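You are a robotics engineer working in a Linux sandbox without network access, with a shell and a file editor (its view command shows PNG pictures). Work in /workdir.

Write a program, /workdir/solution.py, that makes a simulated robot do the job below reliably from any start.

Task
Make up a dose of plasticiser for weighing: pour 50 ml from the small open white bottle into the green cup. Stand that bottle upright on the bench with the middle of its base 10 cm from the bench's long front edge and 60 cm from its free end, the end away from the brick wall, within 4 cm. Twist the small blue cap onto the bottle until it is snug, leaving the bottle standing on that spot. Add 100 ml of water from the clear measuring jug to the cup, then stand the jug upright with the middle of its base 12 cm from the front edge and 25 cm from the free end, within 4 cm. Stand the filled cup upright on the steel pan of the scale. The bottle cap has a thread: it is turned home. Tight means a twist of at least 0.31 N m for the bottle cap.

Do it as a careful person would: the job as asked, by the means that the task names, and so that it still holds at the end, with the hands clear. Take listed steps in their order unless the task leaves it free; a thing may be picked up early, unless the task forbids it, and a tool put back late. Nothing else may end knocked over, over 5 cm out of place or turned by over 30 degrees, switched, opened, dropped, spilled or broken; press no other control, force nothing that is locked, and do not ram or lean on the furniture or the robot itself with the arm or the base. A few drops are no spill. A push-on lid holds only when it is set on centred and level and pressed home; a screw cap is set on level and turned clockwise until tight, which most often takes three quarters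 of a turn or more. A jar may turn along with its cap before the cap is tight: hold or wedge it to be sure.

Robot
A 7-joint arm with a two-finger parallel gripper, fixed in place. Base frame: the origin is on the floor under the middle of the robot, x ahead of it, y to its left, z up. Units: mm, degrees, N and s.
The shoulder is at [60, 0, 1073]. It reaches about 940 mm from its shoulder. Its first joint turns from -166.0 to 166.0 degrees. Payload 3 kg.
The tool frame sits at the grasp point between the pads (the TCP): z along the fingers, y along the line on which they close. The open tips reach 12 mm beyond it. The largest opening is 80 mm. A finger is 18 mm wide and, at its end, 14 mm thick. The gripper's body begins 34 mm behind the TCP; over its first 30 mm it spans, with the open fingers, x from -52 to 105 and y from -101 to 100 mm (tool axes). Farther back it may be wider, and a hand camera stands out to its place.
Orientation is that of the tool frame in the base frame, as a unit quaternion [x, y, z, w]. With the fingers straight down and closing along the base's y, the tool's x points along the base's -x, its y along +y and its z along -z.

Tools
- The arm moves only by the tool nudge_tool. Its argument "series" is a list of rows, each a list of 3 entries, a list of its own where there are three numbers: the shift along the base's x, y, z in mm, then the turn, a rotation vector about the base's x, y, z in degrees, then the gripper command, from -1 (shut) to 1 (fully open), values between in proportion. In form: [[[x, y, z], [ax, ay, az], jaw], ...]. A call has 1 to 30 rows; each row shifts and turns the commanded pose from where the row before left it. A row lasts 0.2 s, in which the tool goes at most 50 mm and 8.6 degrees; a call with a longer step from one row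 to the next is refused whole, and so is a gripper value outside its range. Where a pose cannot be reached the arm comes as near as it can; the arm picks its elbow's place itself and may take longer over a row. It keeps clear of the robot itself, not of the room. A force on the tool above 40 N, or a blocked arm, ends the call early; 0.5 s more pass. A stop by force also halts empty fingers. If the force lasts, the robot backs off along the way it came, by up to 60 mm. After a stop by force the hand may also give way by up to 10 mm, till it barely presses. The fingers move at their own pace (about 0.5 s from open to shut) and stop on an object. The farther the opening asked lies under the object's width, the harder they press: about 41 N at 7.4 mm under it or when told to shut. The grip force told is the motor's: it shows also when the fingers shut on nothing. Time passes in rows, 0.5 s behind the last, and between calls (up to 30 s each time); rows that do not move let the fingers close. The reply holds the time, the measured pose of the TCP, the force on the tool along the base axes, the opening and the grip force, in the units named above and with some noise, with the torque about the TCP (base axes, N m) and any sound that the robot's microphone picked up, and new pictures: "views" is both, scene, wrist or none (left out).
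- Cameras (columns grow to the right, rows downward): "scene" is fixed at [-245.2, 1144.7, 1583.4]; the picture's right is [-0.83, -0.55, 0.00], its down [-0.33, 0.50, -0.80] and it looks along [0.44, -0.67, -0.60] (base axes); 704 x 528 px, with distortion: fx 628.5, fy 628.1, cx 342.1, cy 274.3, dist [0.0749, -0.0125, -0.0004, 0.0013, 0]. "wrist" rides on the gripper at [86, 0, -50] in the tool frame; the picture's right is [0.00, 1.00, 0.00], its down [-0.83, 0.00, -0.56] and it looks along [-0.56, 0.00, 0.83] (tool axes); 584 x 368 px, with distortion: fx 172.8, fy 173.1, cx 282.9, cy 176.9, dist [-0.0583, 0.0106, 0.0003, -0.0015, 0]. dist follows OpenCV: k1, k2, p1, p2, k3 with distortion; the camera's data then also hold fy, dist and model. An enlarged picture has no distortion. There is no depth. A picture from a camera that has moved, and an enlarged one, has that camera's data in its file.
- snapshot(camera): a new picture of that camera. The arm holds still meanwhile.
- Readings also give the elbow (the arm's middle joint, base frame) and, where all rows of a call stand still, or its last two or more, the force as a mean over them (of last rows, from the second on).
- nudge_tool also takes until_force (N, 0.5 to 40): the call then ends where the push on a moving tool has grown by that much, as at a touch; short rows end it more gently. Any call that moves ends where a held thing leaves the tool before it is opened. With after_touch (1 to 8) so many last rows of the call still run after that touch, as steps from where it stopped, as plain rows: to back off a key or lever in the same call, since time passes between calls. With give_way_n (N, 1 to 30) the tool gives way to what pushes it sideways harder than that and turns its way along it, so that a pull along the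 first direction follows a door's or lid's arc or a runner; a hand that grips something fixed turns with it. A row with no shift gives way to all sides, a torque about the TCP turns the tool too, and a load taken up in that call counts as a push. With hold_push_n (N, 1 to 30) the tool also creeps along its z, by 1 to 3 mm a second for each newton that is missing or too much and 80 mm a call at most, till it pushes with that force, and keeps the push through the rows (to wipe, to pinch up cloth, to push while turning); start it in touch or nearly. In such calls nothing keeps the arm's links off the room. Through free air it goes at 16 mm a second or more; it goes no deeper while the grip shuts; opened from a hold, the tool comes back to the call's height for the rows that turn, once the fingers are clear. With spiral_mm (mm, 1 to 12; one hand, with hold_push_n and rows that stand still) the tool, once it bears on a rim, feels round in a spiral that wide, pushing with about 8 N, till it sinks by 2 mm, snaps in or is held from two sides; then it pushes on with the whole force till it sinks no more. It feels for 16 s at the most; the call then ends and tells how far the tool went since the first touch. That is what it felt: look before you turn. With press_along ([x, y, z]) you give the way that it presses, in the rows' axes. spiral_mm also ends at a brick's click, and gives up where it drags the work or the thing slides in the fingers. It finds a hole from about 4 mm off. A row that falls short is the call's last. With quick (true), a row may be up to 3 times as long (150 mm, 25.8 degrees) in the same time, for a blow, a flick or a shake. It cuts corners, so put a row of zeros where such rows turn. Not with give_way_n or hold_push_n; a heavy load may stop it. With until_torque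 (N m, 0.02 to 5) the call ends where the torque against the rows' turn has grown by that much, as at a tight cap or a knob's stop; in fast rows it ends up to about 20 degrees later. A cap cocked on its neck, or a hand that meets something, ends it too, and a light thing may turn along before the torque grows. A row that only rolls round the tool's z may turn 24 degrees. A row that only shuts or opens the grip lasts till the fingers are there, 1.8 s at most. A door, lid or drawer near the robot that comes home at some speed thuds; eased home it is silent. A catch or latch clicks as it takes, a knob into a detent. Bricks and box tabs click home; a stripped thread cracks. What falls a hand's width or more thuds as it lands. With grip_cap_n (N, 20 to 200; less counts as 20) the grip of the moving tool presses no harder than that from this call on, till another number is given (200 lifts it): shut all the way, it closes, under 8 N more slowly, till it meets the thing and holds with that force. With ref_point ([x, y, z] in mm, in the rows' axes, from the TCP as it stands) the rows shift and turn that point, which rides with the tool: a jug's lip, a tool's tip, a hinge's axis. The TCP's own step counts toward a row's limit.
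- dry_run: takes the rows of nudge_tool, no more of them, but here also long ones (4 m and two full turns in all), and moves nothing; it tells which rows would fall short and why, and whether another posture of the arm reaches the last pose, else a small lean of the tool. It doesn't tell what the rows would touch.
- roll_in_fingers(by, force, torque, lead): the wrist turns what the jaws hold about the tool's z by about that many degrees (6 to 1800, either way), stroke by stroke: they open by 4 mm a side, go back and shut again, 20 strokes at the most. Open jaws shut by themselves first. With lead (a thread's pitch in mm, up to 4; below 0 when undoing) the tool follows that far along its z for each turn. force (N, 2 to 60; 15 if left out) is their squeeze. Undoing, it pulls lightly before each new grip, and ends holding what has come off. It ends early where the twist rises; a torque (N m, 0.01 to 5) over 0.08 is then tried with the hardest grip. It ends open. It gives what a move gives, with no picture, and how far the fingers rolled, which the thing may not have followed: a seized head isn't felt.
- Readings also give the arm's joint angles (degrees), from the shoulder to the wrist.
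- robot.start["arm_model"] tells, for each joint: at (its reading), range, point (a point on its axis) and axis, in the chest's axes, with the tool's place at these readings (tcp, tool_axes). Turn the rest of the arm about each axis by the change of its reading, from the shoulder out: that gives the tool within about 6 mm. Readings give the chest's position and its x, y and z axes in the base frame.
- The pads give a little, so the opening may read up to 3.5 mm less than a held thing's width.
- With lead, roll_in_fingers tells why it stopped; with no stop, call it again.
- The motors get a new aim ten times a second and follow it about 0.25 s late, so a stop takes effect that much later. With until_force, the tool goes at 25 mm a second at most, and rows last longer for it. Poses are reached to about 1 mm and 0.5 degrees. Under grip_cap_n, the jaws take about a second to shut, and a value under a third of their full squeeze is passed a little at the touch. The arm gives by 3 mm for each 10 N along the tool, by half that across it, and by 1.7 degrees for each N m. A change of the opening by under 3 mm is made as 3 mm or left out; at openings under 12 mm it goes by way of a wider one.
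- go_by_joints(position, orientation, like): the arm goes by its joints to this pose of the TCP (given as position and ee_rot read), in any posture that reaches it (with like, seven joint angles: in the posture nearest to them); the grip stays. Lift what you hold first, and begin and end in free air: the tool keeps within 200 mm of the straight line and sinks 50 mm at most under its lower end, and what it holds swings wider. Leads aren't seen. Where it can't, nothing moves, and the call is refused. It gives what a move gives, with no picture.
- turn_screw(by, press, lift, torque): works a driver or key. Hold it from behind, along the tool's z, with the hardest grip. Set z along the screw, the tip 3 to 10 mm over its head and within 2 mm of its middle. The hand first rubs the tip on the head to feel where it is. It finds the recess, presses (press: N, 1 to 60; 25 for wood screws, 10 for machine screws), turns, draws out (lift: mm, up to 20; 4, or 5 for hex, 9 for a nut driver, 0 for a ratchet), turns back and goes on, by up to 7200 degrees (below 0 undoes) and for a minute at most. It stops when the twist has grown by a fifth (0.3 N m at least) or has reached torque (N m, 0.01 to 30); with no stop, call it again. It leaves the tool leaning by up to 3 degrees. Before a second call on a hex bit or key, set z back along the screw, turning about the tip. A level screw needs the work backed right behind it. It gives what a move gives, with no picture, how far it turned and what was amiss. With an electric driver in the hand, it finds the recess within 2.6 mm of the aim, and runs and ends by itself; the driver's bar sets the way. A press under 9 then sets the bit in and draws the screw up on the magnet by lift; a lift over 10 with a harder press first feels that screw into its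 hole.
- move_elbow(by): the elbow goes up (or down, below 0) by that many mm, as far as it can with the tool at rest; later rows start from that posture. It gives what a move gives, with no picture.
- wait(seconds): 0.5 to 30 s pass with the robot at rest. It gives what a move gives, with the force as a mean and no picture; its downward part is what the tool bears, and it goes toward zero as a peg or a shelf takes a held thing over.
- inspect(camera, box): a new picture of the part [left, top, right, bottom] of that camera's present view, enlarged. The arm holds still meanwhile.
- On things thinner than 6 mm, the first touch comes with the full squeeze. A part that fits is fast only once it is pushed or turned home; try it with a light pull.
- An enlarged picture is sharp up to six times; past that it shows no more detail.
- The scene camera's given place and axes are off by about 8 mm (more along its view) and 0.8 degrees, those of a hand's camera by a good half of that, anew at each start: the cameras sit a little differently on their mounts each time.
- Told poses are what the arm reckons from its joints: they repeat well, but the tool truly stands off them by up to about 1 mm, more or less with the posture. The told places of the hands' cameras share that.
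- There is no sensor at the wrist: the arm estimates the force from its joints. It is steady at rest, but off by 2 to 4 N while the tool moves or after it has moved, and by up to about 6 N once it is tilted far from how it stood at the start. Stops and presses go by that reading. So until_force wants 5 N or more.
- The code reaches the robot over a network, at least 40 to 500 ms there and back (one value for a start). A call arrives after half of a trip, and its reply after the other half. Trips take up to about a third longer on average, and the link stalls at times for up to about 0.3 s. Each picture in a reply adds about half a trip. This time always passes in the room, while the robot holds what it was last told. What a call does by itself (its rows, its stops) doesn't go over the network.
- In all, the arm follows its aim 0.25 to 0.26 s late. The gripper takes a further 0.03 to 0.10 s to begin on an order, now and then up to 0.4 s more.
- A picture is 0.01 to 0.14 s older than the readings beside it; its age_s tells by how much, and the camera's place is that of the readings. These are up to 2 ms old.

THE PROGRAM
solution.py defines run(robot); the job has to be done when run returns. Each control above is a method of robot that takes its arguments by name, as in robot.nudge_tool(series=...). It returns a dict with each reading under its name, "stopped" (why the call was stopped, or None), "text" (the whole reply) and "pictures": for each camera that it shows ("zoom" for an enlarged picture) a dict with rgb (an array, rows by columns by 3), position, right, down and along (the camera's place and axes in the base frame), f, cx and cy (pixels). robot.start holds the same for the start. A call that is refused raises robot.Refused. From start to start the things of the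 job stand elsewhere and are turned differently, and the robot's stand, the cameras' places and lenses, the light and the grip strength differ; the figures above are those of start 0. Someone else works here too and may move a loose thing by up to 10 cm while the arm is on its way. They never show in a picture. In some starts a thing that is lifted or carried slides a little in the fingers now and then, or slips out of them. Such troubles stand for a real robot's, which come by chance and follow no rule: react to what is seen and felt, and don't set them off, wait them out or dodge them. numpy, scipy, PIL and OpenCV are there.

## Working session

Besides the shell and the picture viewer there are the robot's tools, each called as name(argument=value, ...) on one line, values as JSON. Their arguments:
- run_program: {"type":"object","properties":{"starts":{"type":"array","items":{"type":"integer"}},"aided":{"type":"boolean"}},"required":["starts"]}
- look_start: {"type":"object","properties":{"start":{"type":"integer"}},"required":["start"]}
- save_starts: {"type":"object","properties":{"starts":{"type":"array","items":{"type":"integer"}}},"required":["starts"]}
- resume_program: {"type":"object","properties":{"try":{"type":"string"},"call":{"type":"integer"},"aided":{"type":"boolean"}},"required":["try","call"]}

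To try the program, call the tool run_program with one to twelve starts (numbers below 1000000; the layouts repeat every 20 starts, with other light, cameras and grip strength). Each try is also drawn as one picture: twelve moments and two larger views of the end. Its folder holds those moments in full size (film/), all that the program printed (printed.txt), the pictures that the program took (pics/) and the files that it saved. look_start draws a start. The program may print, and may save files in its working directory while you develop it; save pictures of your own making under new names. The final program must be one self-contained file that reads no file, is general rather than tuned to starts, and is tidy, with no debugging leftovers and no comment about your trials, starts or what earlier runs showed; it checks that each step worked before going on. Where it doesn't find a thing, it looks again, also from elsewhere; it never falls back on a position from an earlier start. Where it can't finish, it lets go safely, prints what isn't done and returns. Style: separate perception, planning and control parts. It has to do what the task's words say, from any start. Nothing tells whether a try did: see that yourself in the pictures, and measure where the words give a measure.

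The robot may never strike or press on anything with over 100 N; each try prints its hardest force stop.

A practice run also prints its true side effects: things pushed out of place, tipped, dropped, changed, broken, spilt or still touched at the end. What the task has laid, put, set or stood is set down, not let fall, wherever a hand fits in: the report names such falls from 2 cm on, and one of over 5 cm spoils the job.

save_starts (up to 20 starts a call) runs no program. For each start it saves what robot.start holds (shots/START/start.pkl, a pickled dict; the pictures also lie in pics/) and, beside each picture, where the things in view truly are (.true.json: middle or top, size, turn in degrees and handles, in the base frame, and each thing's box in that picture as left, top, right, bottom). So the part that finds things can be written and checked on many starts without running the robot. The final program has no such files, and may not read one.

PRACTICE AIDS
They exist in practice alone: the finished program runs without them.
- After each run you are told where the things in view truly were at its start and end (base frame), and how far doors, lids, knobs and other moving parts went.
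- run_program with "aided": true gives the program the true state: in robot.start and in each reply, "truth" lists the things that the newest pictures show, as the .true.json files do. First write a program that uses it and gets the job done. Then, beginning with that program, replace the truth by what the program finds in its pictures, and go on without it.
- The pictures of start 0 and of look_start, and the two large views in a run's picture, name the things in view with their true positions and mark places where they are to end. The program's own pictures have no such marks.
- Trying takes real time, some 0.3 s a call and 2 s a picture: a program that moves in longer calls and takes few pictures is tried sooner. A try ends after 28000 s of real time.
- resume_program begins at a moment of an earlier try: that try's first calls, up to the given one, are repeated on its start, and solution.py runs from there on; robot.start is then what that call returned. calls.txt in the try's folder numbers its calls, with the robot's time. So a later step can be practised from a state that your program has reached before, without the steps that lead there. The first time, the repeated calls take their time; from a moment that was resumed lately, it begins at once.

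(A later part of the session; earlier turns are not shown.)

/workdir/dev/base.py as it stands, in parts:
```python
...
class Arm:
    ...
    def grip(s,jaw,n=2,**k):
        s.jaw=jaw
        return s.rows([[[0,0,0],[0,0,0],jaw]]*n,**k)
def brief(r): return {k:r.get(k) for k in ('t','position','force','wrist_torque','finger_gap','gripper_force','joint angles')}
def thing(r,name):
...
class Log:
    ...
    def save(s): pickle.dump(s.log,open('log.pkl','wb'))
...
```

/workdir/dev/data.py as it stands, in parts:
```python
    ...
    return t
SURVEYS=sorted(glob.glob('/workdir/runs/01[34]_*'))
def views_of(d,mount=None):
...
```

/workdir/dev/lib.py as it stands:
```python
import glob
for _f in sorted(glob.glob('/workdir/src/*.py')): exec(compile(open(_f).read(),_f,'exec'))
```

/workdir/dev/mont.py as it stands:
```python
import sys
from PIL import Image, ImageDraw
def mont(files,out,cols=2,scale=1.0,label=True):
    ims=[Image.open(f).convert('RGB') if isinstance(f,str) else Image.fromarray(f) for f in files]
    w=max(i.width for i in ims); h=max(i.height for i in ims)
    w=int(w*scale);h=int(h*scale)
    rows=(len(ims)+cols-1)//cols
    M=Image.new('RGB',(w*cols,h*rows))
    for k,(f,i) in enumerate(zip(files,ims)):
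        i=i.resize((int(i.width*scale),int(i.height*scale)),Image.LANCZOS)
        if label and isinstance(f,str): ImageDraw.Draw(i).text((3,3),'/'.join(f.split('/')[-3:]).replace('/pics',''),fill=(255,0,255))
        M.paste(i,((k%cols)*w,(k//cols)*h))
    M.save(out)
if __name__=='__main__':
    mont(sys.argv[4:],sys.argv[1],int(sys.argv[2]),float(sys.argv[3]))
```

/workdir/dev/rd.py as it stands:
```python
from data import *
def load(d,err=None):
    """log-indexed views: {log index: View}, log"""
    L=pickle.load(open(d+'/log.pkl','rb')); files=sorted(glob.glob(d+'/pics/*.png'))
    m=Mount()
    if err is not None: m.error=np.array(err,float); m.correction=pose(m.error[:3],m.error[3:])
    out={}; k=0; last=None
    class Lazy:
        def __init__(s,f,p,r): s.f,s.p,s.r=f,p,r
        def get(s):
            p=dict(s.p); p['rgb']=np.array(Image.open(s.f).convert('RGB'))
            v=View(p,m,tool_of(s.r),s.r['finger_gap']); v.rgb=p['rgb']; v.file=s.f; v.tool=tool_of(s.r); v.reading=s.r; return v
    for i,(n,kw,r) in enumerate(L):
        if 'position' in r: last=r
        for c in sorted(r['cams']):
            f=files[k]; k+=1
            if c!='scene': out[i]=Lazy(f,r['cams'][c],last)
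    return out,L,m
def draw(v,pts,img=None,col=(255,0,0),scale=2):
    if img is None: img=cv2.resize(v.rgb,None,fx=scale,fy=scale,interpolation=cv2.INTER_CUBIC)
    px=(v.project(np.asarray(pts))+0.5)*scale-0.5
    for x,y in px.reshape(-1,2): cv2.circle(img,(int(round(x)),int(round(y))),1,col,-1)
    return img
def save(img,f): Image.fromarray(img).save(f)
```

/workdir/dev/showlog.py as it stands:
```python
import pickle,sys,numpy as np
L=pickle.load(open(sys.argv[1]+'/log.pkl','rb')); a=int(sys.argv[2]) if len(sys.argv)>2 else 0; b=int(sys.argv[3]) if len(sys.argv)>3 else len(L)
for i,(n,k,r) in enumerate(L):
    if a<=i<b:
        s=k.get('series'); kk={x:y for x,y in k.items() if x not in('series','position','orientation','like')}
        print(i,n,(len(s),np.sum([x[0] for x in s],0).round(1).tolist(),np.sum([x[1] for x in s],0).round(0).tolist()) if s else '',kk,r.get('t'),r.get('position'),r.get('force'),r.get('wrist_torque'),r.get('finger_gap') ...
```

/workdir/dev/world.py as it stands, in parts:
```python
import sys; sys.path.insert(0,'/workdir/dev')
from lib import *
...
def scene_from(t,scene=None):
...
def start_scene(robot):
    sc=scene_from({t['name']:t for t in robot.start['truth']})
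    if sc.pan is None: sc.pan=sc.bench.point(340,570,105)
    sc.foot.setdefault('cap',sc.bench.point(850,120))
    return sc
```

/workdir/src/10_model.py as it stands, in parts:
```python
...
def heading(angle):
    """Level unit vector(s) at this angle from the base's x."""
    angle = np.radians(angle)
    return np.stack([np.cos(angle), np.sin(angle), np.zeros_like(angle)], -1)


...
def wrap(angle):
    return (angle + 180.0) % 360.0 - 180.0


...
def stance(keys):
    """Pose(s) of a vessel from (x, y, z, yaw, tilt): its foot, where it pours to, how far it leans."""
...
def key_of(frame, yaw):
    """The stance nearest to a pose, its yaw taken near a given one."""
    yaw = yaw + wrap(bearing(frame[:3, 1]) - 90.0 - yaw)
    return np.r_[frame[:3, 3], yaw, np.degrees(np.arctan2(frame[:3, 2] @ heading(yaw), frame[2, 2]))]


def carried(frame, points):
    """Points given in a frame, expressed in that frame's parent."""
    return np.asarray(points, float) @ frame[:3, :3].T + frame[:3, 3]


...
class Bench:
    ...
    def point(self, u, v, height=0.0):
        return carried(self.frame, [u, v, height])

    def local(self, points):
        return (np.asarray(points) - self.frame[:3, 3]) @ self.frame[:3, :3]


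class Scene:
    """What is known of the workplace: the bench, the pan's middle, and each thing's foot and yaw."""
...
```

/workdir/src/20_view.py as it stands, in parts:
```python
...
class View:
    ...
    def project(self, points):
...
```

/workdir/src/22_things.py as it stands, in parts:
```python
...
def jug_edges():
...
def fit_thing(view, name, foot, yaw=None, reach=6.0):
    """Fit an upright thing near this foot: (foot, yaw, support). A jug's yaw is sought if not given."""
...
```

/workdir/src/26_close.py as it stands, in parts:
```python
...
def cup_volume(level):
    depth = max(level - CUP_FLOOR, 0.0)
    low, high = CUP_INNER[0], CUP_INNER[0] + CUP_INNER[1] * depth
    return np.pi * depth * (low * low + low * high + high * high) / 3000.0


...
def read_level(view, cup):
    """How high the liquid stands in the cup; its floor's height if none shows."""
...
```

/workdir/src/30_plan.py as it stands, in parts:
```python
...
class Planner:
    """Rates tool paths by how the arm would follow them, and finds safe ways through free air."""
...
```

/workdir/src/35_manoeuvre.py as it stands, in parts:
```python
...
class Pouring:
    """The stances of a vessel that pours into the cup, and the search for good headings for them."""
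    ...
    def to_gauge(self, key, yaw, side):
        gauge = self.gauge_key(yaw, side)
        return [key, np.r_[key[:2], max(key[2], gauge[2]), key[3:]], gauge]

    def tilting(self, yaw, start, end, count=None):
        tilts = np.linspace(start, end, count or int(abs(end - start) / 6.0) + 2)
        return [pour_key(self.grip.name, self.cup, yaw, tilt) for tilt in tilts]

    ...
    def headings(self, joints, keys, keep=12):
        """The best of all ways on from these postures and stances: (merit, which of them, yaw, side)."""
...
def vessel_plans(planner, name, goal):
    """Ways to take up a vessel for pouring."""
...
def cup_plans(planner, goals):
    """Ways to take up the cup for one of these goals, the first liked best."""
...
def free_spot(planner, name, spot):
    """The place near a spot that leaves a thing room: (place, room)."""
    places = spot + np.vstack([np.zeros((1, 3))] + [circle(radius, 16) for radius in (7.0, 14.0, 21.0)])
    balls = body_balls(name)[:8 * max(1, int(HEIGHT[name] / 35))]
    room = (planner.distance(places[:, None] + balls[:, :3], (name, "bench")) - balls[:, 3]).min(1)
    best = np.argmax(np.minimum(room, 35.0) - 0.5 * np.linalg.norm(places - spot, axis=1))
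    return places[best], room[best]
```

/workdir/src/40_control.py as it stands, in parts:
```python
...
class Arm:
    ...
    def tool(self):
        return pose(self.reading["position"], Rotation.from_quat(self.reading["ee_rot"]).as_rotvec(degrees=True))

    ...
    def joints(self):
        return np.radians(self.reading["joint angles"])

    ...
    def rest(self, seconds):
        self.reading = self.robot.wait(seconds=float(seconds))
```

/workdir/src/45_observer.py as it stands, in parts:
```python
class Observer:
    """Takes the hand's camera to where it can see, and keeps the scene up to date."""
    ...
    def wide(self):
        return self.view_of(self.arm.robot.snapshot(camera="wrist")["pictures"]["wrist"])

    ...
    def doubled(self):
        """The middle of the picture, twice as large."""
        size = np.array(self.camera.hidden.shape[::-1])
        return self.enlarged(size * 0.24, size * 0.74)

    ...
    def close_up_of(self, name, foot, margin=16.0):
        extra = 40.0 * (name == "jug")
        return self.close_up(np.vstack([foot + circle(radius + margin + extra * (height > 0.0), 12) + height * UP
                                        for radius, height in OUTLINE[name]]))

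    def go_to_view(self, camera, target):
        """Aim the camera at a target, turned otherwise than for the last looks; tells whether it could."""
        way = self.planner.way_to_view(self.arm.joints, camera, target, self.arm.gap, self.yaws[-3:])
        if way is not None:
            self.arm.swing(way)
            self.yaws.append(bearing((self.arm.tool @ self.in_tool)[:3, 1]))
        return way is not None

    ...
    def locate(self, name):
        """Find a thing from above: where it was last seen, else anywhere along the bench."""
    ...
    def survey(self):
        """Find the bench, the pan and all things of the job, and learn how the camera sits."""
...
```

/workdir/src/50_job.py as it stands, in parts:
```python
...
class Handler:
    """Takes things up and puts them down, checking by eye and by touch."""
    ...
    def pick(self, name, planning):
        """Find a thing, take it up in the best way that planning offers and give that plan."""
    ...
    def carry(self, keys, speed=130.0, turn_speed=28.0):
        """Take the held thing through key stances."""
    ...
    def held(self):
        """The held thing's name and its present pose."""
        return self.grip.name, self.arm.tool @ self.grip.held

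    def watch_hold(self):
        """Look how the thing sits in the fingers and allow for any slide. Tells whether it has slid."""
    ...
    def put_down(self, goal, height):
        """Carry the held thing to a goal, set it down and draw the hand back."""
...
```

View /tmp/m.png

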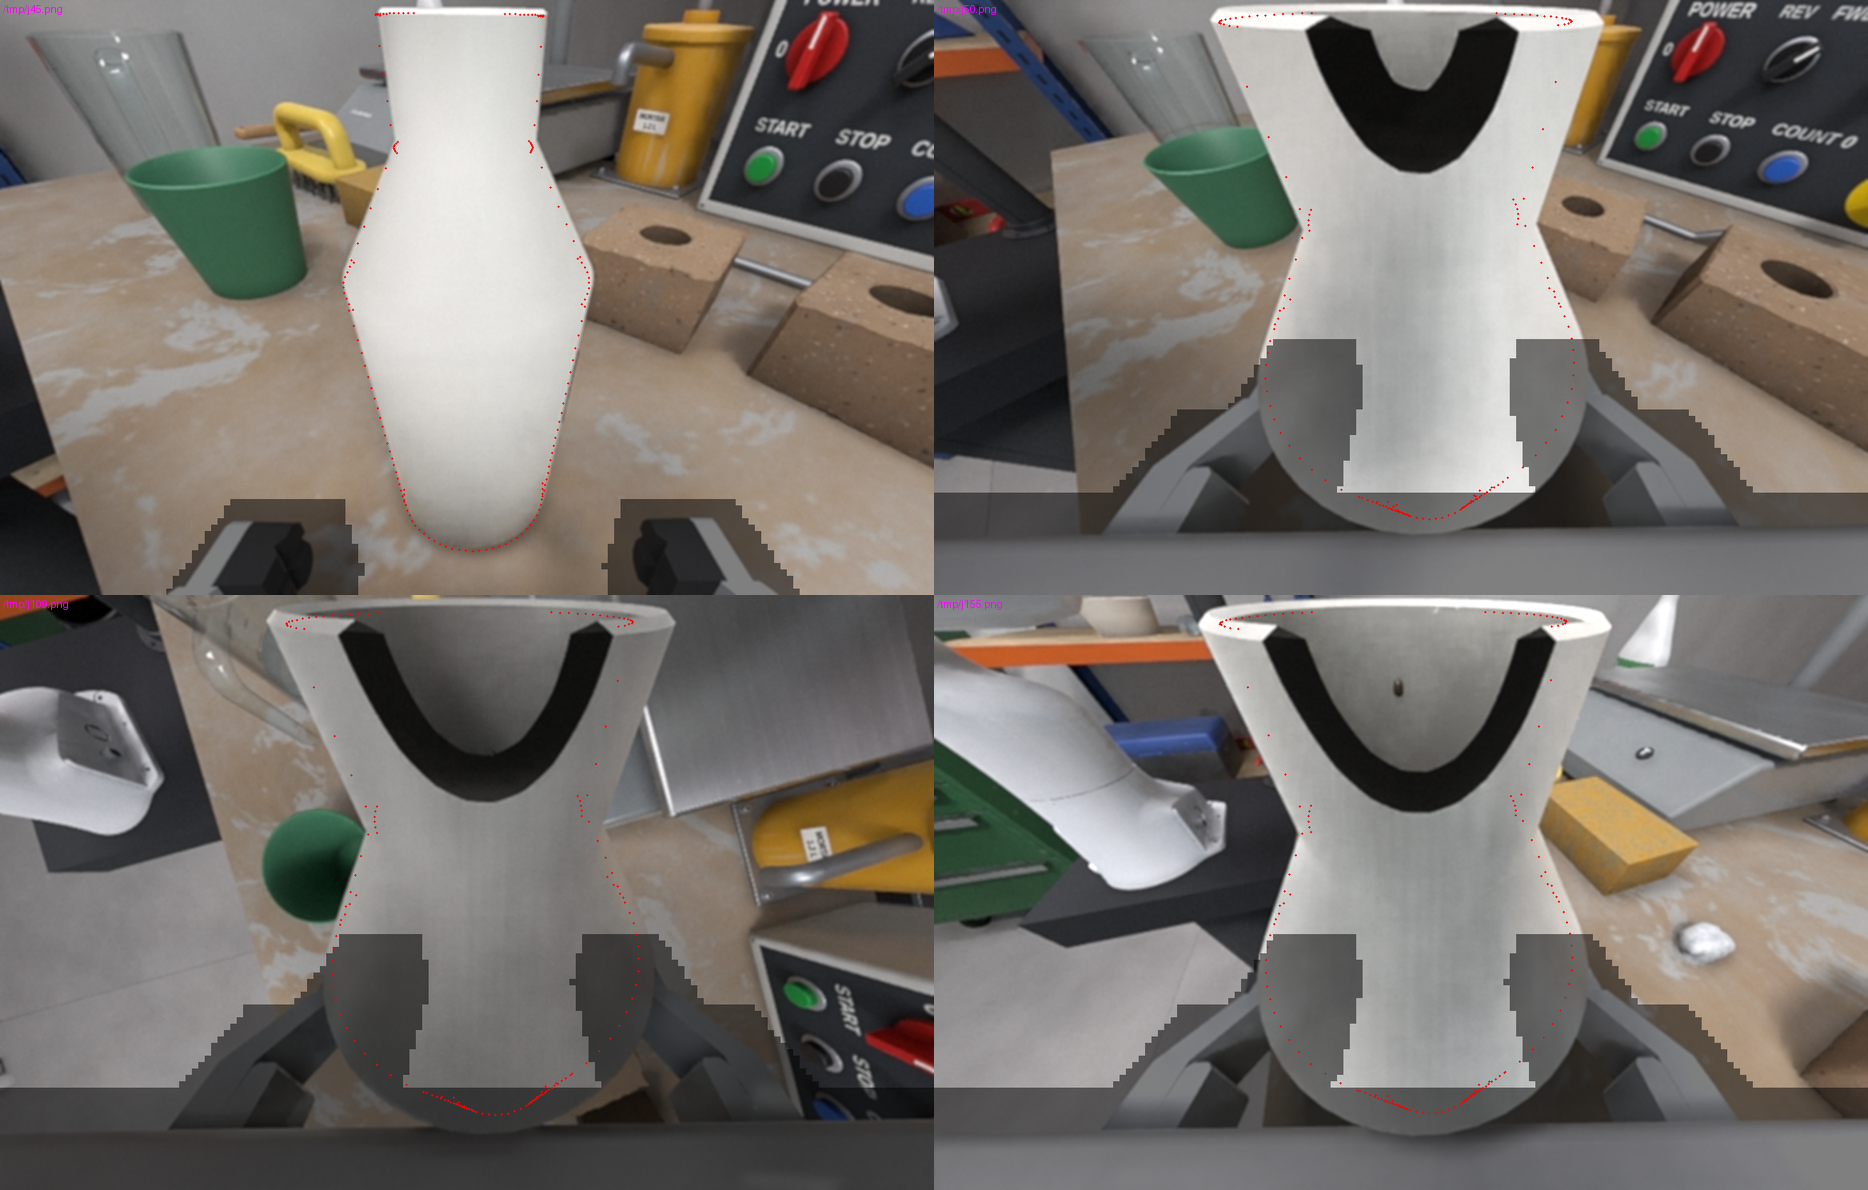

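```bash
cd /workdir; cat > solution.py <<'E'
import sys,traceback
sys.path.insert(0,'/workdir/dev')
from world import *
from base import Log
np.set_printoptions(precision=2,suppress=True,linewidth=200)
def run(robot):
    robot=Log(robot)
    try: go(robot)
    except Exception: print(traceback.format_exc()[-600:])
    finally: robot.save()
def go(robot):
    arm=Arm(robot); sc=Scene(); pl=Planner(sc); ob=Observer(arm,pl); h=Handler(arm,ob,pl)
    ob.survey(); T=start_scene(robot); np.save('mount.npy',ob.mount.error)
    old=ob.confirm
    def confirm(name,foot,yaw=None,reach=8.,held=None):
        if name=='jug' and yaw is not None:
            ob.close_up_of(name,foot); return True
        return old(name,foot,yaw,reach,held)
    ob.confirm=confirm
    h.watch_hold=lambda: ob.wide()
    ob.locate('cup')
    for name,spot,tilts in (('jug',JUG_SPOT,[50,58,62,65,68,70,72,74,76,78,80]),):
        goal=free_spot(pl,name,sc.bench.point(*spot))[0]
        plan=h.pick(name,lambda:vessel_plans(pl,name,goal)); h.watch_hold()
        print('grip',np.linalg.inv(h.grip.held)[:3,3],arm.gap,arm.reading['gripper_force']); np.save('held.npy',h.grip.held)
        h.carry([h.key*[1,1,0,1,1]+[0,0,BENCH_Z+CARRY_HEIGHT,0,0]],60.)
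        P=Pouring(pl,h.grip,goal); m,_,yaw,side=P.headings(arm.joints[None],h.key[None])
        h.carry(P.to_gauge(h.key,yaw,side)[1:])
        def gauge():
            h.watch_hold()
            v=ob.close_up_of('cup',sc.foot['cup'],8.); c,_,r=fit_thing(v,'cup',sc.foot['cup']); l=read_level(v,c)
            print('  gauge',round(r,2),round(l,2),round(cup_volume(l),1),'call',len(robot.log)); return cup_volume(l)
        v0=gauge(); tot=0
        for tilt in tilts:
            path=P.dip(yaw,side,tilt-5); h.carry(path[1:]); h.carry(P.tilting(yaw,tilt-5,tilt),turn_speed=8.)
            for _ in range(5): arm.rest(1.)
            ob.wide()
            h.carry(P.tilting(yaw,tilt,tilt-5)+path[::-1])
            F=np.array([ (r.get('mean force') or r['force'])[2] for n,k,r in robot.log[-10:] if n=='wait'])
            print(name,tilt,F-F[0]); tot+=F[-1]-F[0]
            if gauge()-v0>110 or tot>0.7: break
        h.put_down(goal,CARRY_HEIGHT)
        ob.locate('cup'); ob.locate(name); print('placed',sc.bench.local(sc.foot[name]))
    plan=h.pick('cup',lambda:cup_plans(pl,[sc.pan-o*heading(sc.bench.yaw+90) for o in (0,20,40,55)])); h.watch_hold(); np.save('held_cup.npy',h.grip.held)
    h.put_down(plan.goal,CUP_CARRY_HEIGHT)
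    b=sc.bench; ob.go_to_view(b.point(340,330,400),b.point(340,700,300)); ob.doubled()
    print('t',arm.reading['t'])
E
```

```text
(no output)
```

run_program(starts=[21,26,24], aided=true)

```text
start 21: the program ran to its end; ended at 271 s after 171 calls; force stops 0; side effects: none; picture: runs/016_start21/film.png
truly, at the start (base frame, mm): plasticiser bottle middle [594.0, 405.0, 932.0], turned 170.0 degrees; mixing cup middle [307.0, 422.0, 893.0], turned -81.0 degrees; front of the bench top [750.0, 390.0, 850.0], turned 0.0 degrees; measuring jug middle [89.0, 440.0, 922.0], turned -15.0 degrees; bench scale pan top [190.0, 842.0, 955.0], turned 0.0 degrees; scrubbing brush middle [147.0, 582.0, 892.0], turned 2.0 degrees; masonry sponge middle [320.0, 582.0, 873.0]; bench scale tare button middle [250.0, 678.0, 914.0], slid to -0.0 (shut 0.0, open 2.0); mortar dropping middle [450.0, 582.0, 861.0], turned 100.0 degrees; bench scale middle [190.0, 822.0, 1060.0], turned 0.0 degrees
truly, at the end (base frame, mm): plasticiser bottle middle [594.0, 405.0, 932.0], turned 170.0 degrees; mixing cup middle [176.0, 831.0, 998.0], turned -83.0 degrees; front of the bench top [750.0, 390.0, 850.0], turned 0.0 degrees; measuring jug middle [110.0, 372.0, 922.0], turned -44.0 degrees; bench scale tare button middle [250.0, 678.0, 914.0], slid to -0.0 (shut 0.0, open 2.0); bench scale middle [190.0, 822.0, 1060.0], turned 0.0 degrees; scrubbing brush middle [147.0, 582.0, 892.0], turned 2.0 degrees; mortar pump middle [415.0, 935.0, 1054.0], slid to -0.0 (shut 0.0, open 35.0); masonry sponge middle [320.0, 582.0, 873.0]; mortar dropping middle [450.0, 582.0, 861.0], turned 100.0 degrees
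truly, parts that move: bench scale tare button slides from 0 (shut) to 2 (open) mm: -0 at the start, -0 to -0 on the way, -0 at the end; mortar pump slides from 0 (shut) to 35 (open) mm: -0 at the start, -0 to -0 on the way, -0 at the end; power isolator turns from -90 (shut) to 0 (open) degrees: 0 at the start, 0 to 0 on the way, 0 at the end; spray bottle trigger turns from 0 (shut) to 20 (open) degrees: -0 at the start, -0 to -0 on the way, -0 at the end
grip [  0.   -58.17 133.  ] 4.6 33.0
  gauge 0.73 2.5 0.0 call 57
jug 50 [ 0.    0.02 -0.01 -0.01  0.  ]
  gauge 0.72 2.5 0.0 call 68
jug 58 [ 0.    0.01  0.   -0.01  0.  ]
  gauge 0.73 2.5 0.0 call 79
jug 62 [0.   0.02 0.02 0.   0.  ]
  gauge 0.72 2.5 0.0 call 90
jug 65 [0.   0.05 0.09 0.11 0.11]
  gauge 0.72 9.7 31.1 call 101
jug 68 [0.   0.11 0.17 0.22 0.23]
  gauge 0.72 19.0 73.9 call 112
jug 70 [0.   0.06 0.08 0.11 0.12]
  gauge 0.72 23.2 94.4 call 123
jug 72 [0.   0.05 0.08 0.12 0.16]
  gauge 0.72 28.2 119.6 call 134
placed [246.34 126.58   0.  ]
t 270.7

start 26: the program ran to its end; ended at 320 s after 206 calls; force stops 0; side effects: none; picture: runs/016_start26/film.png
truly, at the start (base frame, mm): plasticiser bottle middle [484.0, 329.0, 932.0], turned -120.0 degrees; mixing cup middle [230.0, 340.0, 893.0], turned 0.0 degrees; front of the bench top [650.0, 340.0, 850.0], turned 0.0 degrees; measuring jug middle [85.0, 340.0, 922.0], turned 0.0 degrees; bench scale pan top [90.0, 780.0, 955.0], turned 0.0 degrees; mortar dropping middle [350.0, 520.0, 861.0], turned 100.0 degrees; bottle cap middle [600.0, 330.0, 858.0], turned 0.0 degrees; half brick middle [470.0, 555.0, 878.0], turned 8.0 degrees; masonry sponge middle [220.0, 520.0, 873.0]
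truly, at the end (base frame, mm): plasticiser bottle middle [484.0, 329.0, 932.0], turned -120.0 degrees; mixing cup middle [90.0, 778.0, 998.0], turned 89.0 degrees; front of the bench top [650.0, 340.0, 850.0], turned 0.0 degrees; measuring jug middle [-11.0, 366.0, 922.0], turned -73.0 degrees; bench scale tare button middle [150.0, 616.0, 914.0], slid to -0.0 (shut 0.0, open 2.0); bench scale middle [90.0, 760.0, 1060.0], turned 0.0 degrees; scrubbing brush middle [47.0, 520.0, 892.0], turned 2.0 degrees; spray bottle trigger middle [-197.0, 880.0, 1075.0], turned to -0.0 degrees (shut 0.0, open 20.0); mortar pump middle [315.0, 885.0, 1054.0], slid to -0.0 (shut 0.0, open 35.0); masonry sponge middle [220.0, 520.0, 873.0]
truly, parts that move: bench scale tare button slides from 0 (shut) to 2 (open) mm: -0 at the start, -0 to -0 on the way, -0 at the end; power isolator turns from -90 (shut) to 0 (open) degrees: 0 at the start, 0 to 0 on the way, 0 at the end; spray bottle trigger turns from 0 (shut) to 20 (open) degrees: -0 at the start, -0 to -0 on the way, -0 at the end; mortar pump slides from 0 (shut) to 35 (open) mm: -0 at the start, -0 to -0 on the way, -0 at the end; start button slides from 0 (shut) to 5 (open) mm: -0 at the start, -0 to -0 on the way, -0 at the end
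grip [  0.   -58.17 133.  ] 4.6 24.0
  gauge 0.69 2.5 0.0 call 47
jug 50 [ 0.   -0.01  0.    0.    0.02]
  gauge 0.69 2.5 0.0 call 58
jug 58 [ 0.    0.    0.   -0.01 -0.02]
  gauge 0.69 2.5 0.0 call 69
jug 62 [ 0.   -0.01 -0.02 -0.02 -0.01]
  gauge 0.69 2.5 0.0 call 80
jug 65 [ 0.   -0.02 -0.04 -0.02 -0.01]
  gauge 0.69 2.5 0.0 call 91
jug 68 [ 0.   -0.02  0.    0.02  0.02]
  gauge 0.69 2.5 0.0 call 102
jug 70 [ 0.   -0.03 -0.03 -0.02  0.  ]
  gauge 0.69 2.5 0.0 call 113
jug 72 [0.   0.01 0.03 0.03 0.05]
  gauge 0.68 2.5 0.0 call 124
jug 74 [0.   0.03 0.04 0.05 0.07]
  gauge 0.68 2.5 0.0 call 135
jug 76 [ 0.    0.    0.01  0.01 -0.01]
  gauge 0.68 2.5 0.0 call 146
jug 78 [ 0.   -0.02 -0.01  0.   -0.02]
  gauge 0.53 2.5 0.0 call 157
jug 80 [0.   0.02 0.02 0.02 0.01]
  gauge 0.28 2.5 0.0 call 168
placed [241.43 171.06   0.  ]
t 319.7

start 24: the program ran to its end; ended at 67 s after 53 calls; force stops 0; side effects: none; picture: runs/016_start24/film.png
truly, at the start (base frame, mm): plasticiser bottle middle [365.0, -534.0, 932.0], turned -48.0 degrees; mixing cup middle [328.0, -280.0, 893.0], turned -90.0 degrees; front of the bench top [340.0, -700.0, 850.0], turned -90.0 degrees; measuring jug middle [334.0, -143.0, 922.0], turned 8.0 degrees; bench scale pan top [768.0, -140.0, 955.0], turned -90.0 degrees
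truly, at the end (base frame, mm): plasticiser bottle middle [365.0, -534.0, 932.0], turned -48.0 degrees; mixing cup middle [328.0, -280.0, 893.0], turned -90.0 degrees; front of the bench top [340.0, -700.0, 850.0], turned -90.0 degrees; measuring jug middle [334.0, -143.0, 922.0], turned 8.0 degrees; bench scale pan top [768.0, -140.0, 955.0], turned -90.0 degrees; bottle cap middle [318.0, -650.0, 858.0], turned -90.0 degrees; face brick middle [553.0, -710.0, 878.0], turned -94.0 degrees; mortared block middle [553.0, -965.0, 887.0], turned -88.0 degrees; half brick middle [543.0, -520.0, 878.0], turned -82.0 degrees; jointing iron middle [663.0, -643.0, 864.0], turned 88.0 degrees
truly, parts that move: bench scale tare button slides from 0 (shut) to 2 (open) mm: -0 at the start, -0 to -0 on the way, -0 at the end; power isolator turns from -90 (shut) to 0 (open) degrees: 0 at the start, 0 to 0 on the way, 0 at the end; mortar pump slides from 0 (shut) to 35 (open) mm: -0 at the start, -0 to -0 on the way, -0 at the end; belt direction switch turns from -40 (shut) to 40 (open) degrees: 40 at the start, 40 to 40 on the way, 40 at the end; agitator switch turns from -40 (shut) to 40 (open) degrees: -40 at the start, -40 to -40 on the way, -40 at the end
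Traceback (most recent call last):
  File "solution.py", line 8, in run
    try: go(robot)
         ~~^^^^^^^
  File "solution.py", line 13, in go
    ob.survey(); T=start_scene(robot); np.save('mount.npy',ob.mount.error)
    ~~~~~~~~~^^
  File "/workdir/src/45_observer.py", line 171, in survey
    self.locate(name)
    ~~~~~~~~~~~^^^^^^
  File "/workdir/src/45_observer.py", line 96, in locate
    raise Trouble(f"the {name} is not to be seen")
lib.Trouble: the jug is not to be seen
```

```bash
cd /workdir; cat > /tmp/a.py <<'E'
import sys; sys.path.insert(0,'/workdir/dev')
from rd import *
fs=[]
for d,idx in (('016_start21',None),('016_start26',None)):
    d='/workdir/runs/'+d
    V,L,m=load(d,np.load(d+'/mount.npy')); held=np.load(d+'/held.npy')
    ids=[i for i in V if L[i][0]=='snapshot' and 3<V[i].r['finger_gap']<7]
    print(ids)
    for i in [ids[k] for k in (0,2,4,8,14,15)]:
        v=V[i].get(); fr=v.tool@held
        img=draw(v,carried(fr,np.vstack([e.points for e in jug_edges()])),scale=1)
        cv2.putText(img,f'{i} tilt {key_of(fr,0)[4]:.0f}',(10,360),0,0.6,(255,255,0),2)
        f=f'/tmp/k{len(fs)}.png'; save(img,f); fs.append(f)
import subprocess; subprocess.run(['python3','/workdir/dev/mont.py','/tmp/m.png','3','1']+fs)
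E
python3 /tmp/a.py
```

```text
[52, 55, 64, 66, 75, 77, 86, 88, 97, 99, 108, 110, 119, 121, 130, 132, 135]
[42, 45, 54, 56, 65, 67, 76, 78, 87, 89, 98, 100, 109, 111, 120, 122, 131, 133, 142, 144, 153, 155, 164, 166, 169]
```

View /tmp/m.png

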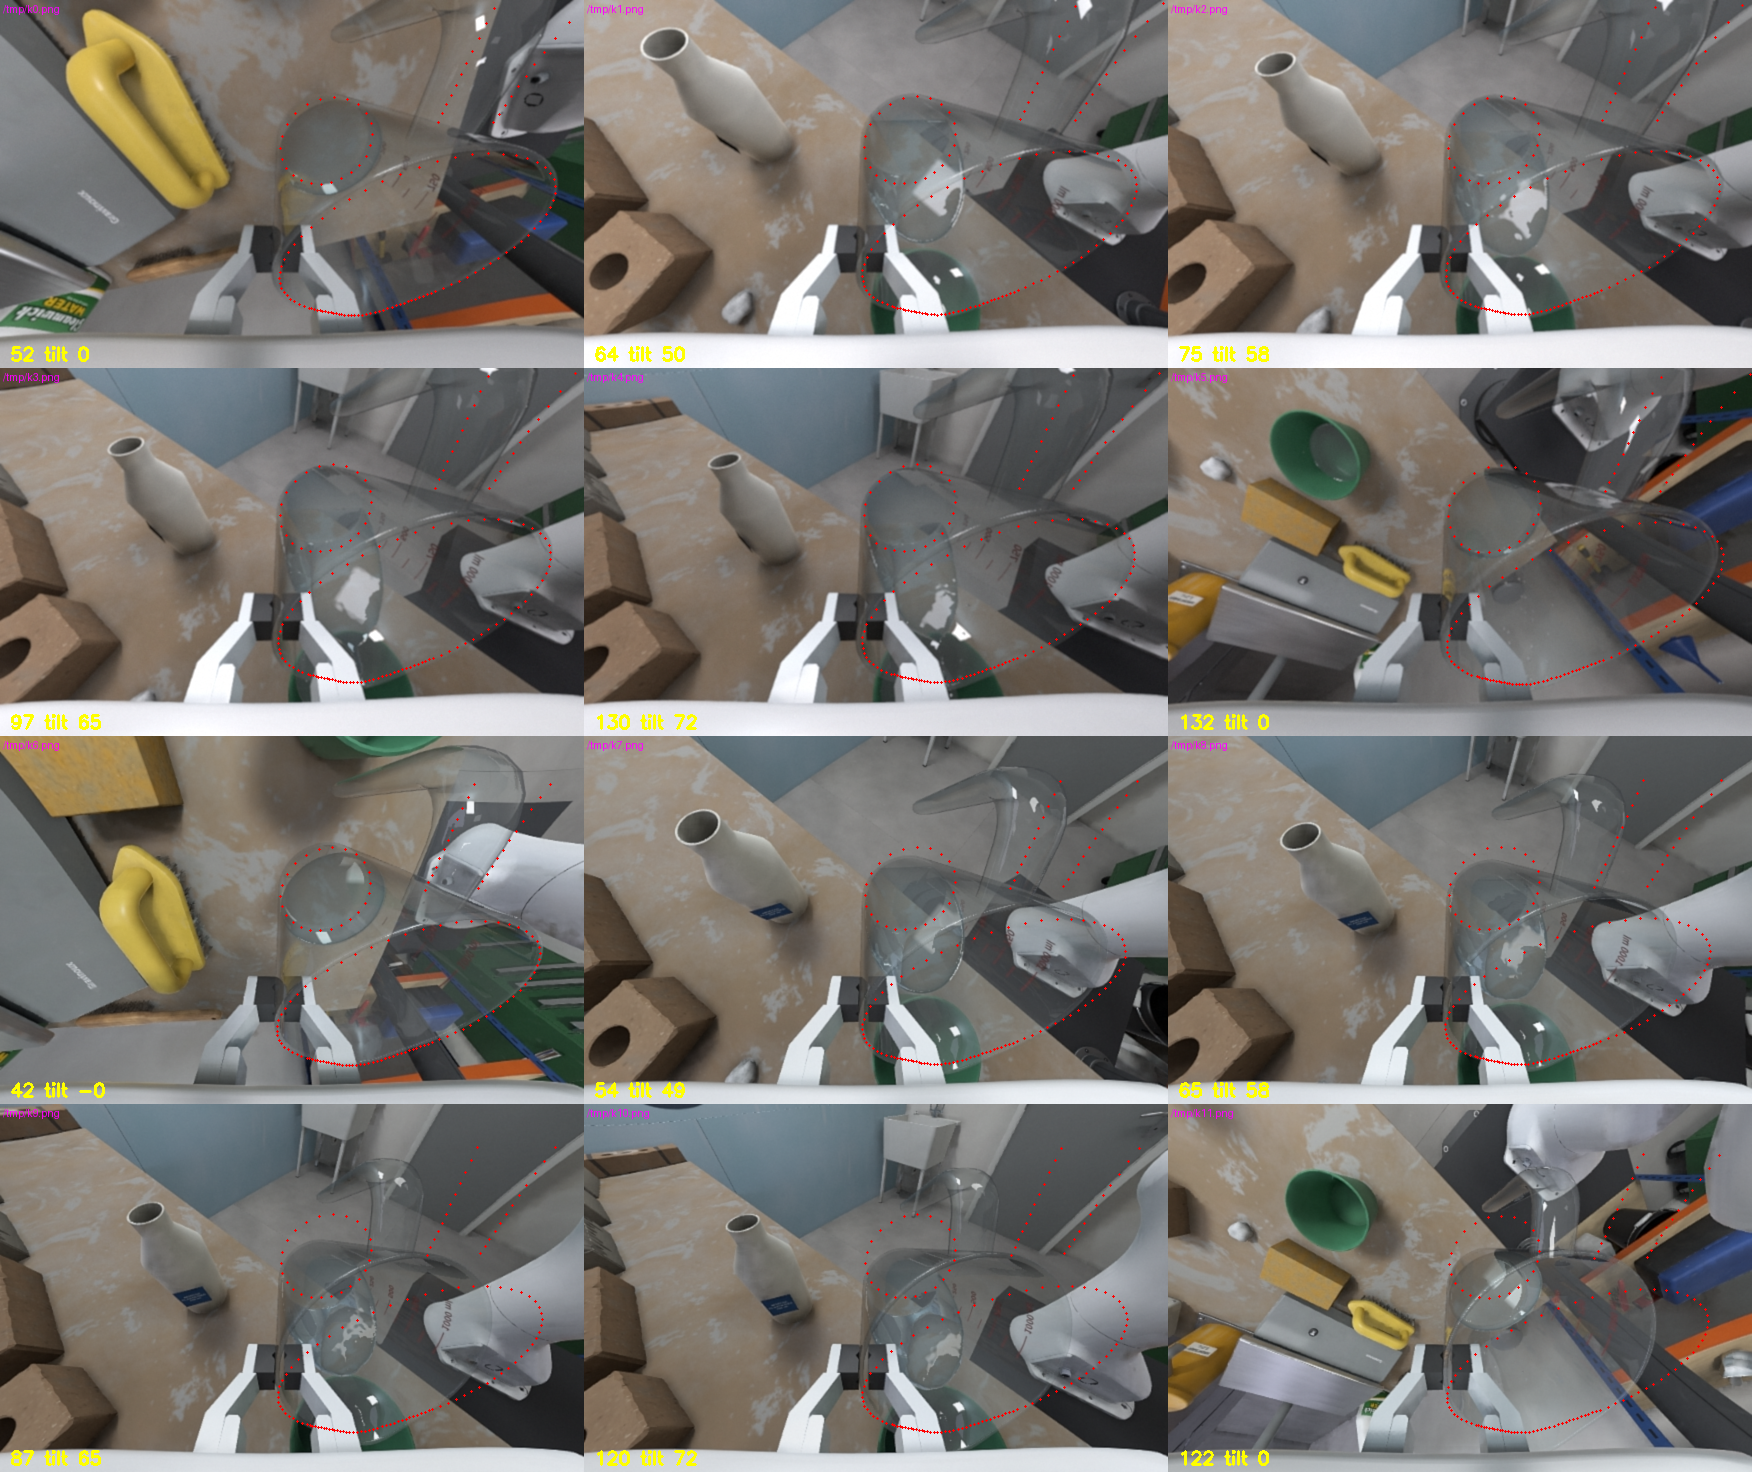

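```bash
cd /workdir; python3 dev/showlog.py runs/016_start24 0 60 | cut -c1-130 | grep -v go_by; cat > /tmp/a.py <<'E'
import sys; sys.path.insert(0,'/workdir/dev')
from rd import *
V,L,m=load('/workdir/runs/016_start24')
T=scene_from({t['name']:t for t in L[0][2]['truth']})
fs=[]
for i in V:
    v=V[i].get()
    px=v.project(T.foot['jug']+145*UP)
    if 0<px[0]<584 and 0<px[1]<368:
        f,y,r=fit_thing(v,'jug',T.foot['jug'],T.yaw['jug'],12.); print(i,v.file[-13:],(f-T.foot['jug'])[:2],y,round(r,2),v.eye)
        save(draw(v,carried(stance(np.r_[f,y,0]),np.vstack([e.points for e in jug_edges()])),scale=1),f'/tmp/k{i}.png'); fs.append(f'/tmp/k{i}.png')
import subprocess; subprocess.run(['python3','/workdir/dev/mont.py','/tmp/m.png','3','1']+fs[:9])
E
python3 /tmp/a.py
```

```text
0 start  {} 0.0 [49.4, -524.7, 1210.2] [0.0, 0.0, 0.0] [0.0, 0.0, 0.0] 80.0 
2 snapshot  {'camera': 'wrist'} None None None None None 
3 inspect  {'camera': 'wrist', 'box': [235, 137, 333, 215]} None None None None None 
4 inspect  {'camera': 'wrist', 'box': [140, 88, 432, 272]} None None None None None 
5 snapshot  {'camera': 'wrist'} None None None None None 
9 inspect  {'camera': 'wrist', 'box': [140, 88, 432, 272]} None None None None None 
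10 snapshot  {'camera': 'wrist'} None None None None None 
14 inspect  {'camera': 'wrist', 'box': [140, 88, 432, 272]} None None None None None 
15 snapshot  {'camera': 'wrist'} None None None None None 
16 inspect  {'camera': 'wrist', 'box': [316, 0, 473, 110]} None None None None None 
17 inspect  {'camera': 'wrist', 'box': [232, 0, 394, 92]} None None None None None 
18 inspect  {'camera': 'wrist', 'box': [298, 0, 457, 121]} None None None None None 
22 snapshot  {'camera': 'wrist'} None None None None None 
25 inspect  {'camera': 'wrist', 'box': [140, 88, 432, 272]} None None None None None 
26 snapshot  {'camera': 'wrist'} None None None None None 
27 inspect  {'camera': 'wrist', 'box': [241, 160, 338, 232]} None None None None None 
28 inspect  {'camera': 'wrist', 'box': [196, 121, 294, 183]} None None None None None 
30 inspect  {'camera': 'wrist', 'box': [140, 88, 432, 272]} None None None None None 
31 snapshot  {'camera': 'wrist'} None None None None None 
34 snapshot  {'camera': 'wrist'} None None None None None 
35 inspect  {'camera': 'wrist', 'box': [229, 21, 409, 198]} None None None None None 
36 inspect  {'camera': 'wrist', 'box': [123, 39, 301, 220]} None None None None None 
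37 inspect  {'camera': 'wrist', 'box': [254, 0, 425, 87]} None None None None None 
41 snapshot  {'camera': 'wrist'} None None None None None 
42 inspect  {'camera': 'wrist', 'box': [150, 0, 329, 140]} None None None None None 
46 snapshot  {'camera': 'wrist'} None None None None None 
47 inspect  {'camera': 'wrist', 'box': [37, 63, 216, 242]} None None None None None 
48 inspect  {'camera': 'wrist', 'box': [0, 0, 182, 150]} None None None None None 
51 snapshot  {'camera': 'wrist'} None None None None None 
52 inspect  {'camera': 'wrist', 'box': [83, 74, 259, 255]} None None None None None 
53 inspect  {'camera': 'wrist', 'box': [190, 181, 372, 357]} None None None None None 
0 000_wrist.png [-1.42  2.08] -177.92 0.44 [ -36.5 -523.8 1260.2]
2 002_wrist.png [-1.19  3.54] -173.488 0.31 [ 336.5 -278.  1270.3]
4 /004_zoom.png [  7.1  -14.29] -173.808 0.33 [ 336.5 -277.9 1270.4]
5 005_wrist.png [-0.27  4.2 ] -175.32799999999997 0.29 [ 336.5 -277.9 1270.4]
9 /010_zoom.png [-2.64 -4.33] -172.0 0.4 [ 350.7  -18.7 1239.8]
10 011_wrist.png [-2.99 -5.63] -170.88 0.38 [ 350.6  -18.7 1239.8]
15 017_wrist.png [-0.32  0.86] -172.0 0.52 [ 348.4  121.7 1240.2]
16 /018_zoom.png [0.3  0.06] -171.51999999999998 0.8 [ 348.4  121.8 1240.2]
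17 /020_zoom.png [1.23 0.39] -172.0 0.48 [ 348.4  121.7 1240.2]
18 /021_zoom.png [0.39 0.  ] -171.51999999999998 0.8 [ 348.4  121.7 1240.2]
26 031_wrist.png [3.59 2.94] -175.248 0.42 [ 343.6 -556.2 1240.2]
31 037_wrist.png [  4.54 -10.81] -178.49599999999998 0.29 [ 342.  -376.1 1159.9]
34 041_wrist.png [1.45 1.84] -170.0 0.51 [ 346.1  -51.4 1220.4]
35 /042_zoom.png [1.35 1.62] -172.192 0.68 [ 346.1  -51.5 1220.4]
36 /043_zoom.png [1.41 1.68] -169.2 0.65 [ 346.1  -51.5 1220.4]
41 049_wrist.png [-4.62  4.68] -172.752 0.4 [ 347.8 -303.  1219.6]
42 /050_zoom.png [-4.32  4.98] -174.32 0.39 [ 347.9 -302.7 1219.5]
46 055_wrist.png [ -4.04 -11.96] -173.712 0.05 [ 350.3 -552.4 1220.6]
```

View /tmp/m.png

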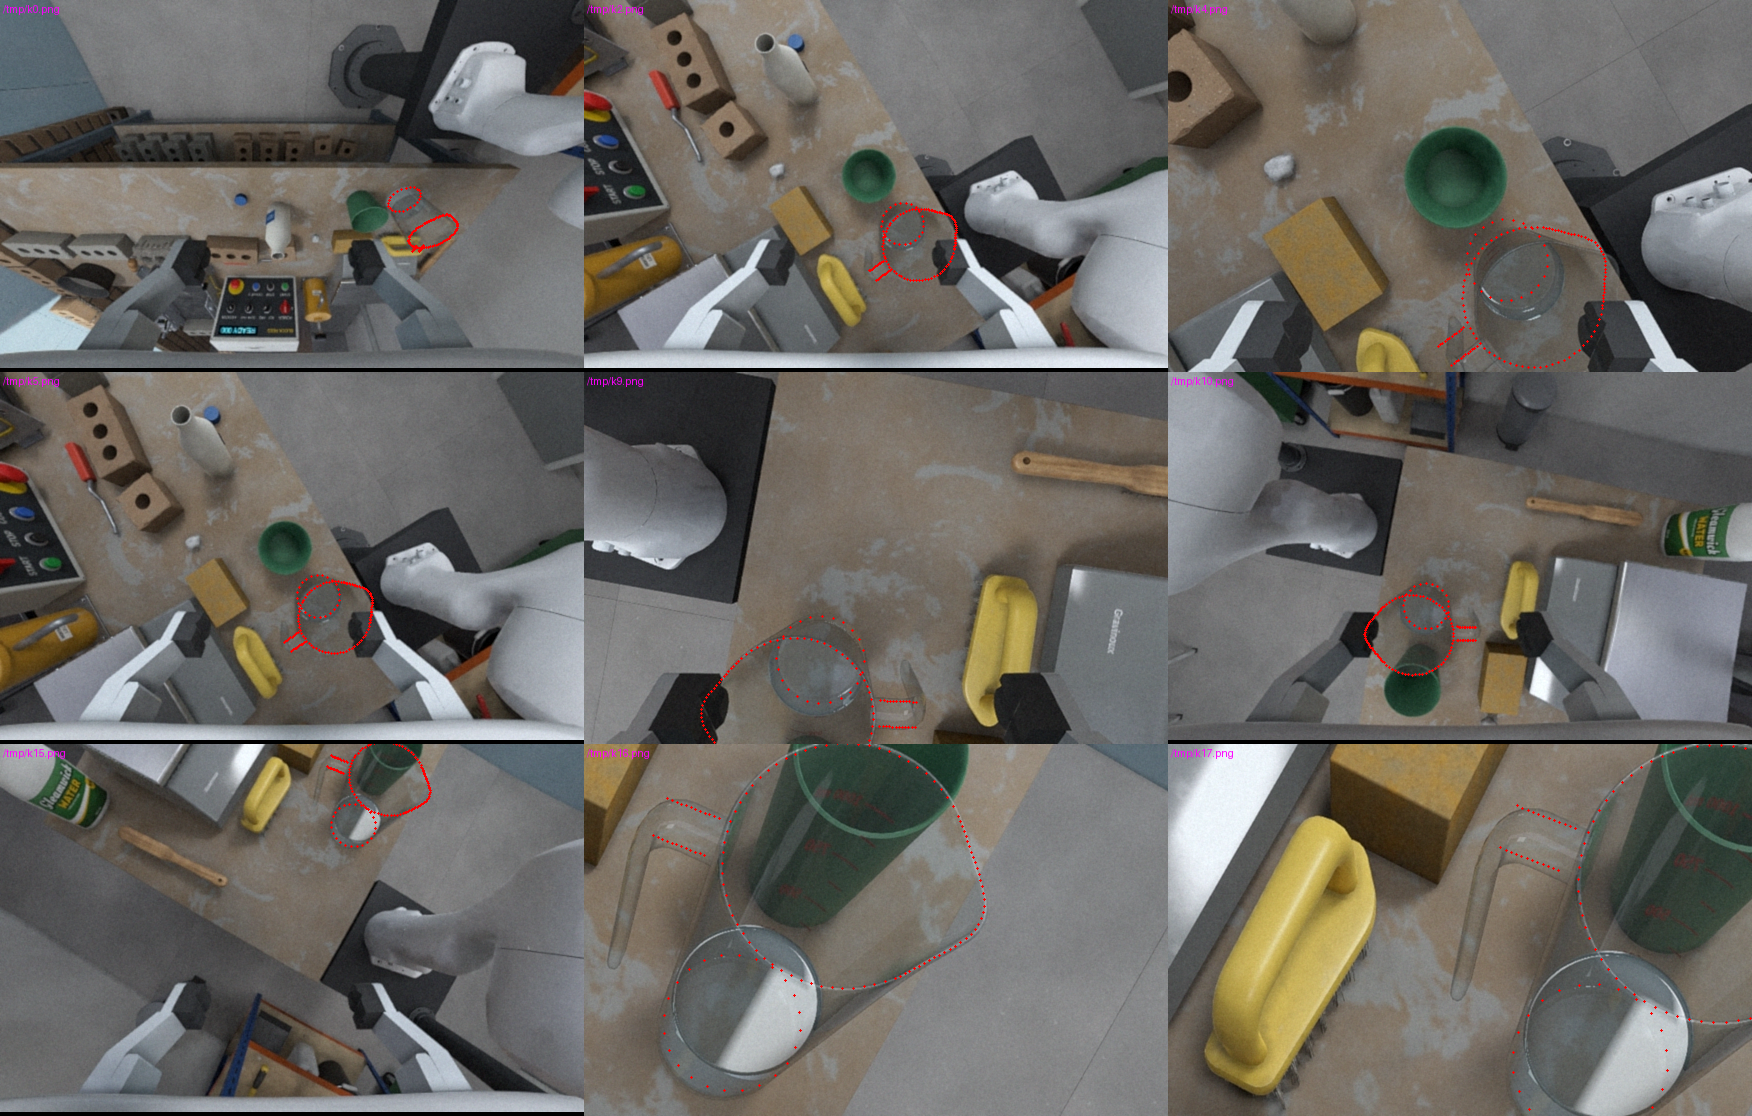

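```bash
cd /workdir; cat > /tmp/a.py <<'E'
import sys; sys.path.insert(0,'/workdir/dev')
from rd import *
rows=[]
ang=np.arange(0,360,0.4)
rim=np.interp(np.abs(wrap(ang)),*JUG_RIM.T)[:,None]*heading(ang)+145*UP
def strip(v,fr,label):
    px=v.project(carried(fr,rim)); t=np.roll(px,-2,0)-np.roll(px,2,0); n=np.stack([t[:,1],-t[:,0]],1); n/=np.linalg.norm(n,axis=1,keepdims=True)+1e-9
    g=np.linalg.norm(carried(fr,rim)-v.eye,axis=1)/v.lens[0,0]
    P=px[None]+np.arange(-8,8,0.2)[:,None,None]*(n/g[:,None])[None]
    im=cv2.remap(v.rgb,P[...,0].astype(np.float32),P[...,1].astype(np.float32),cv2.INTER_CUBIC)
    im=np.clip((im.astype(float)-im.mean())*2.2+128,0,255).astype(np.uint8)
    cv2.putText(im,label,(2,12),0,0.4,(255,255,0),1); rows.append(im); rows.append(np.zeros((3,len(ang),3),np.uint8))
for d in ('016_start21','016_start26'):
    d='/workdir/runs/'+d
    V,L,m=load(d,np.load(d+'/mount.npy')); held=np.load(d+'/held.npy'); T=scene_from({t['name']:t for t in L[0][2]['truth']})
    ids=[i for i in V if L[i][0]=='snapshot' and 3<V[i].r['finger_gap']<7]
    pre=[i for i in V if L[i][0]=='inspect' and i<ids[0]][-3:]
    for i in pre: strip(V[i].get(),stance(np.r_[T.foot['jug'],T.yaw['jug'],0]),str(i))
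    for i in ids[:3]: v=V[i].get(); strip(v,v.tool@held,str(i))
save(cv2.resize(np.vstack(rows),None,fx=1.6,fy=1.2),'/tmp/m.png')
E
python3 /tmp/a.py
```

```text
(no output)
```

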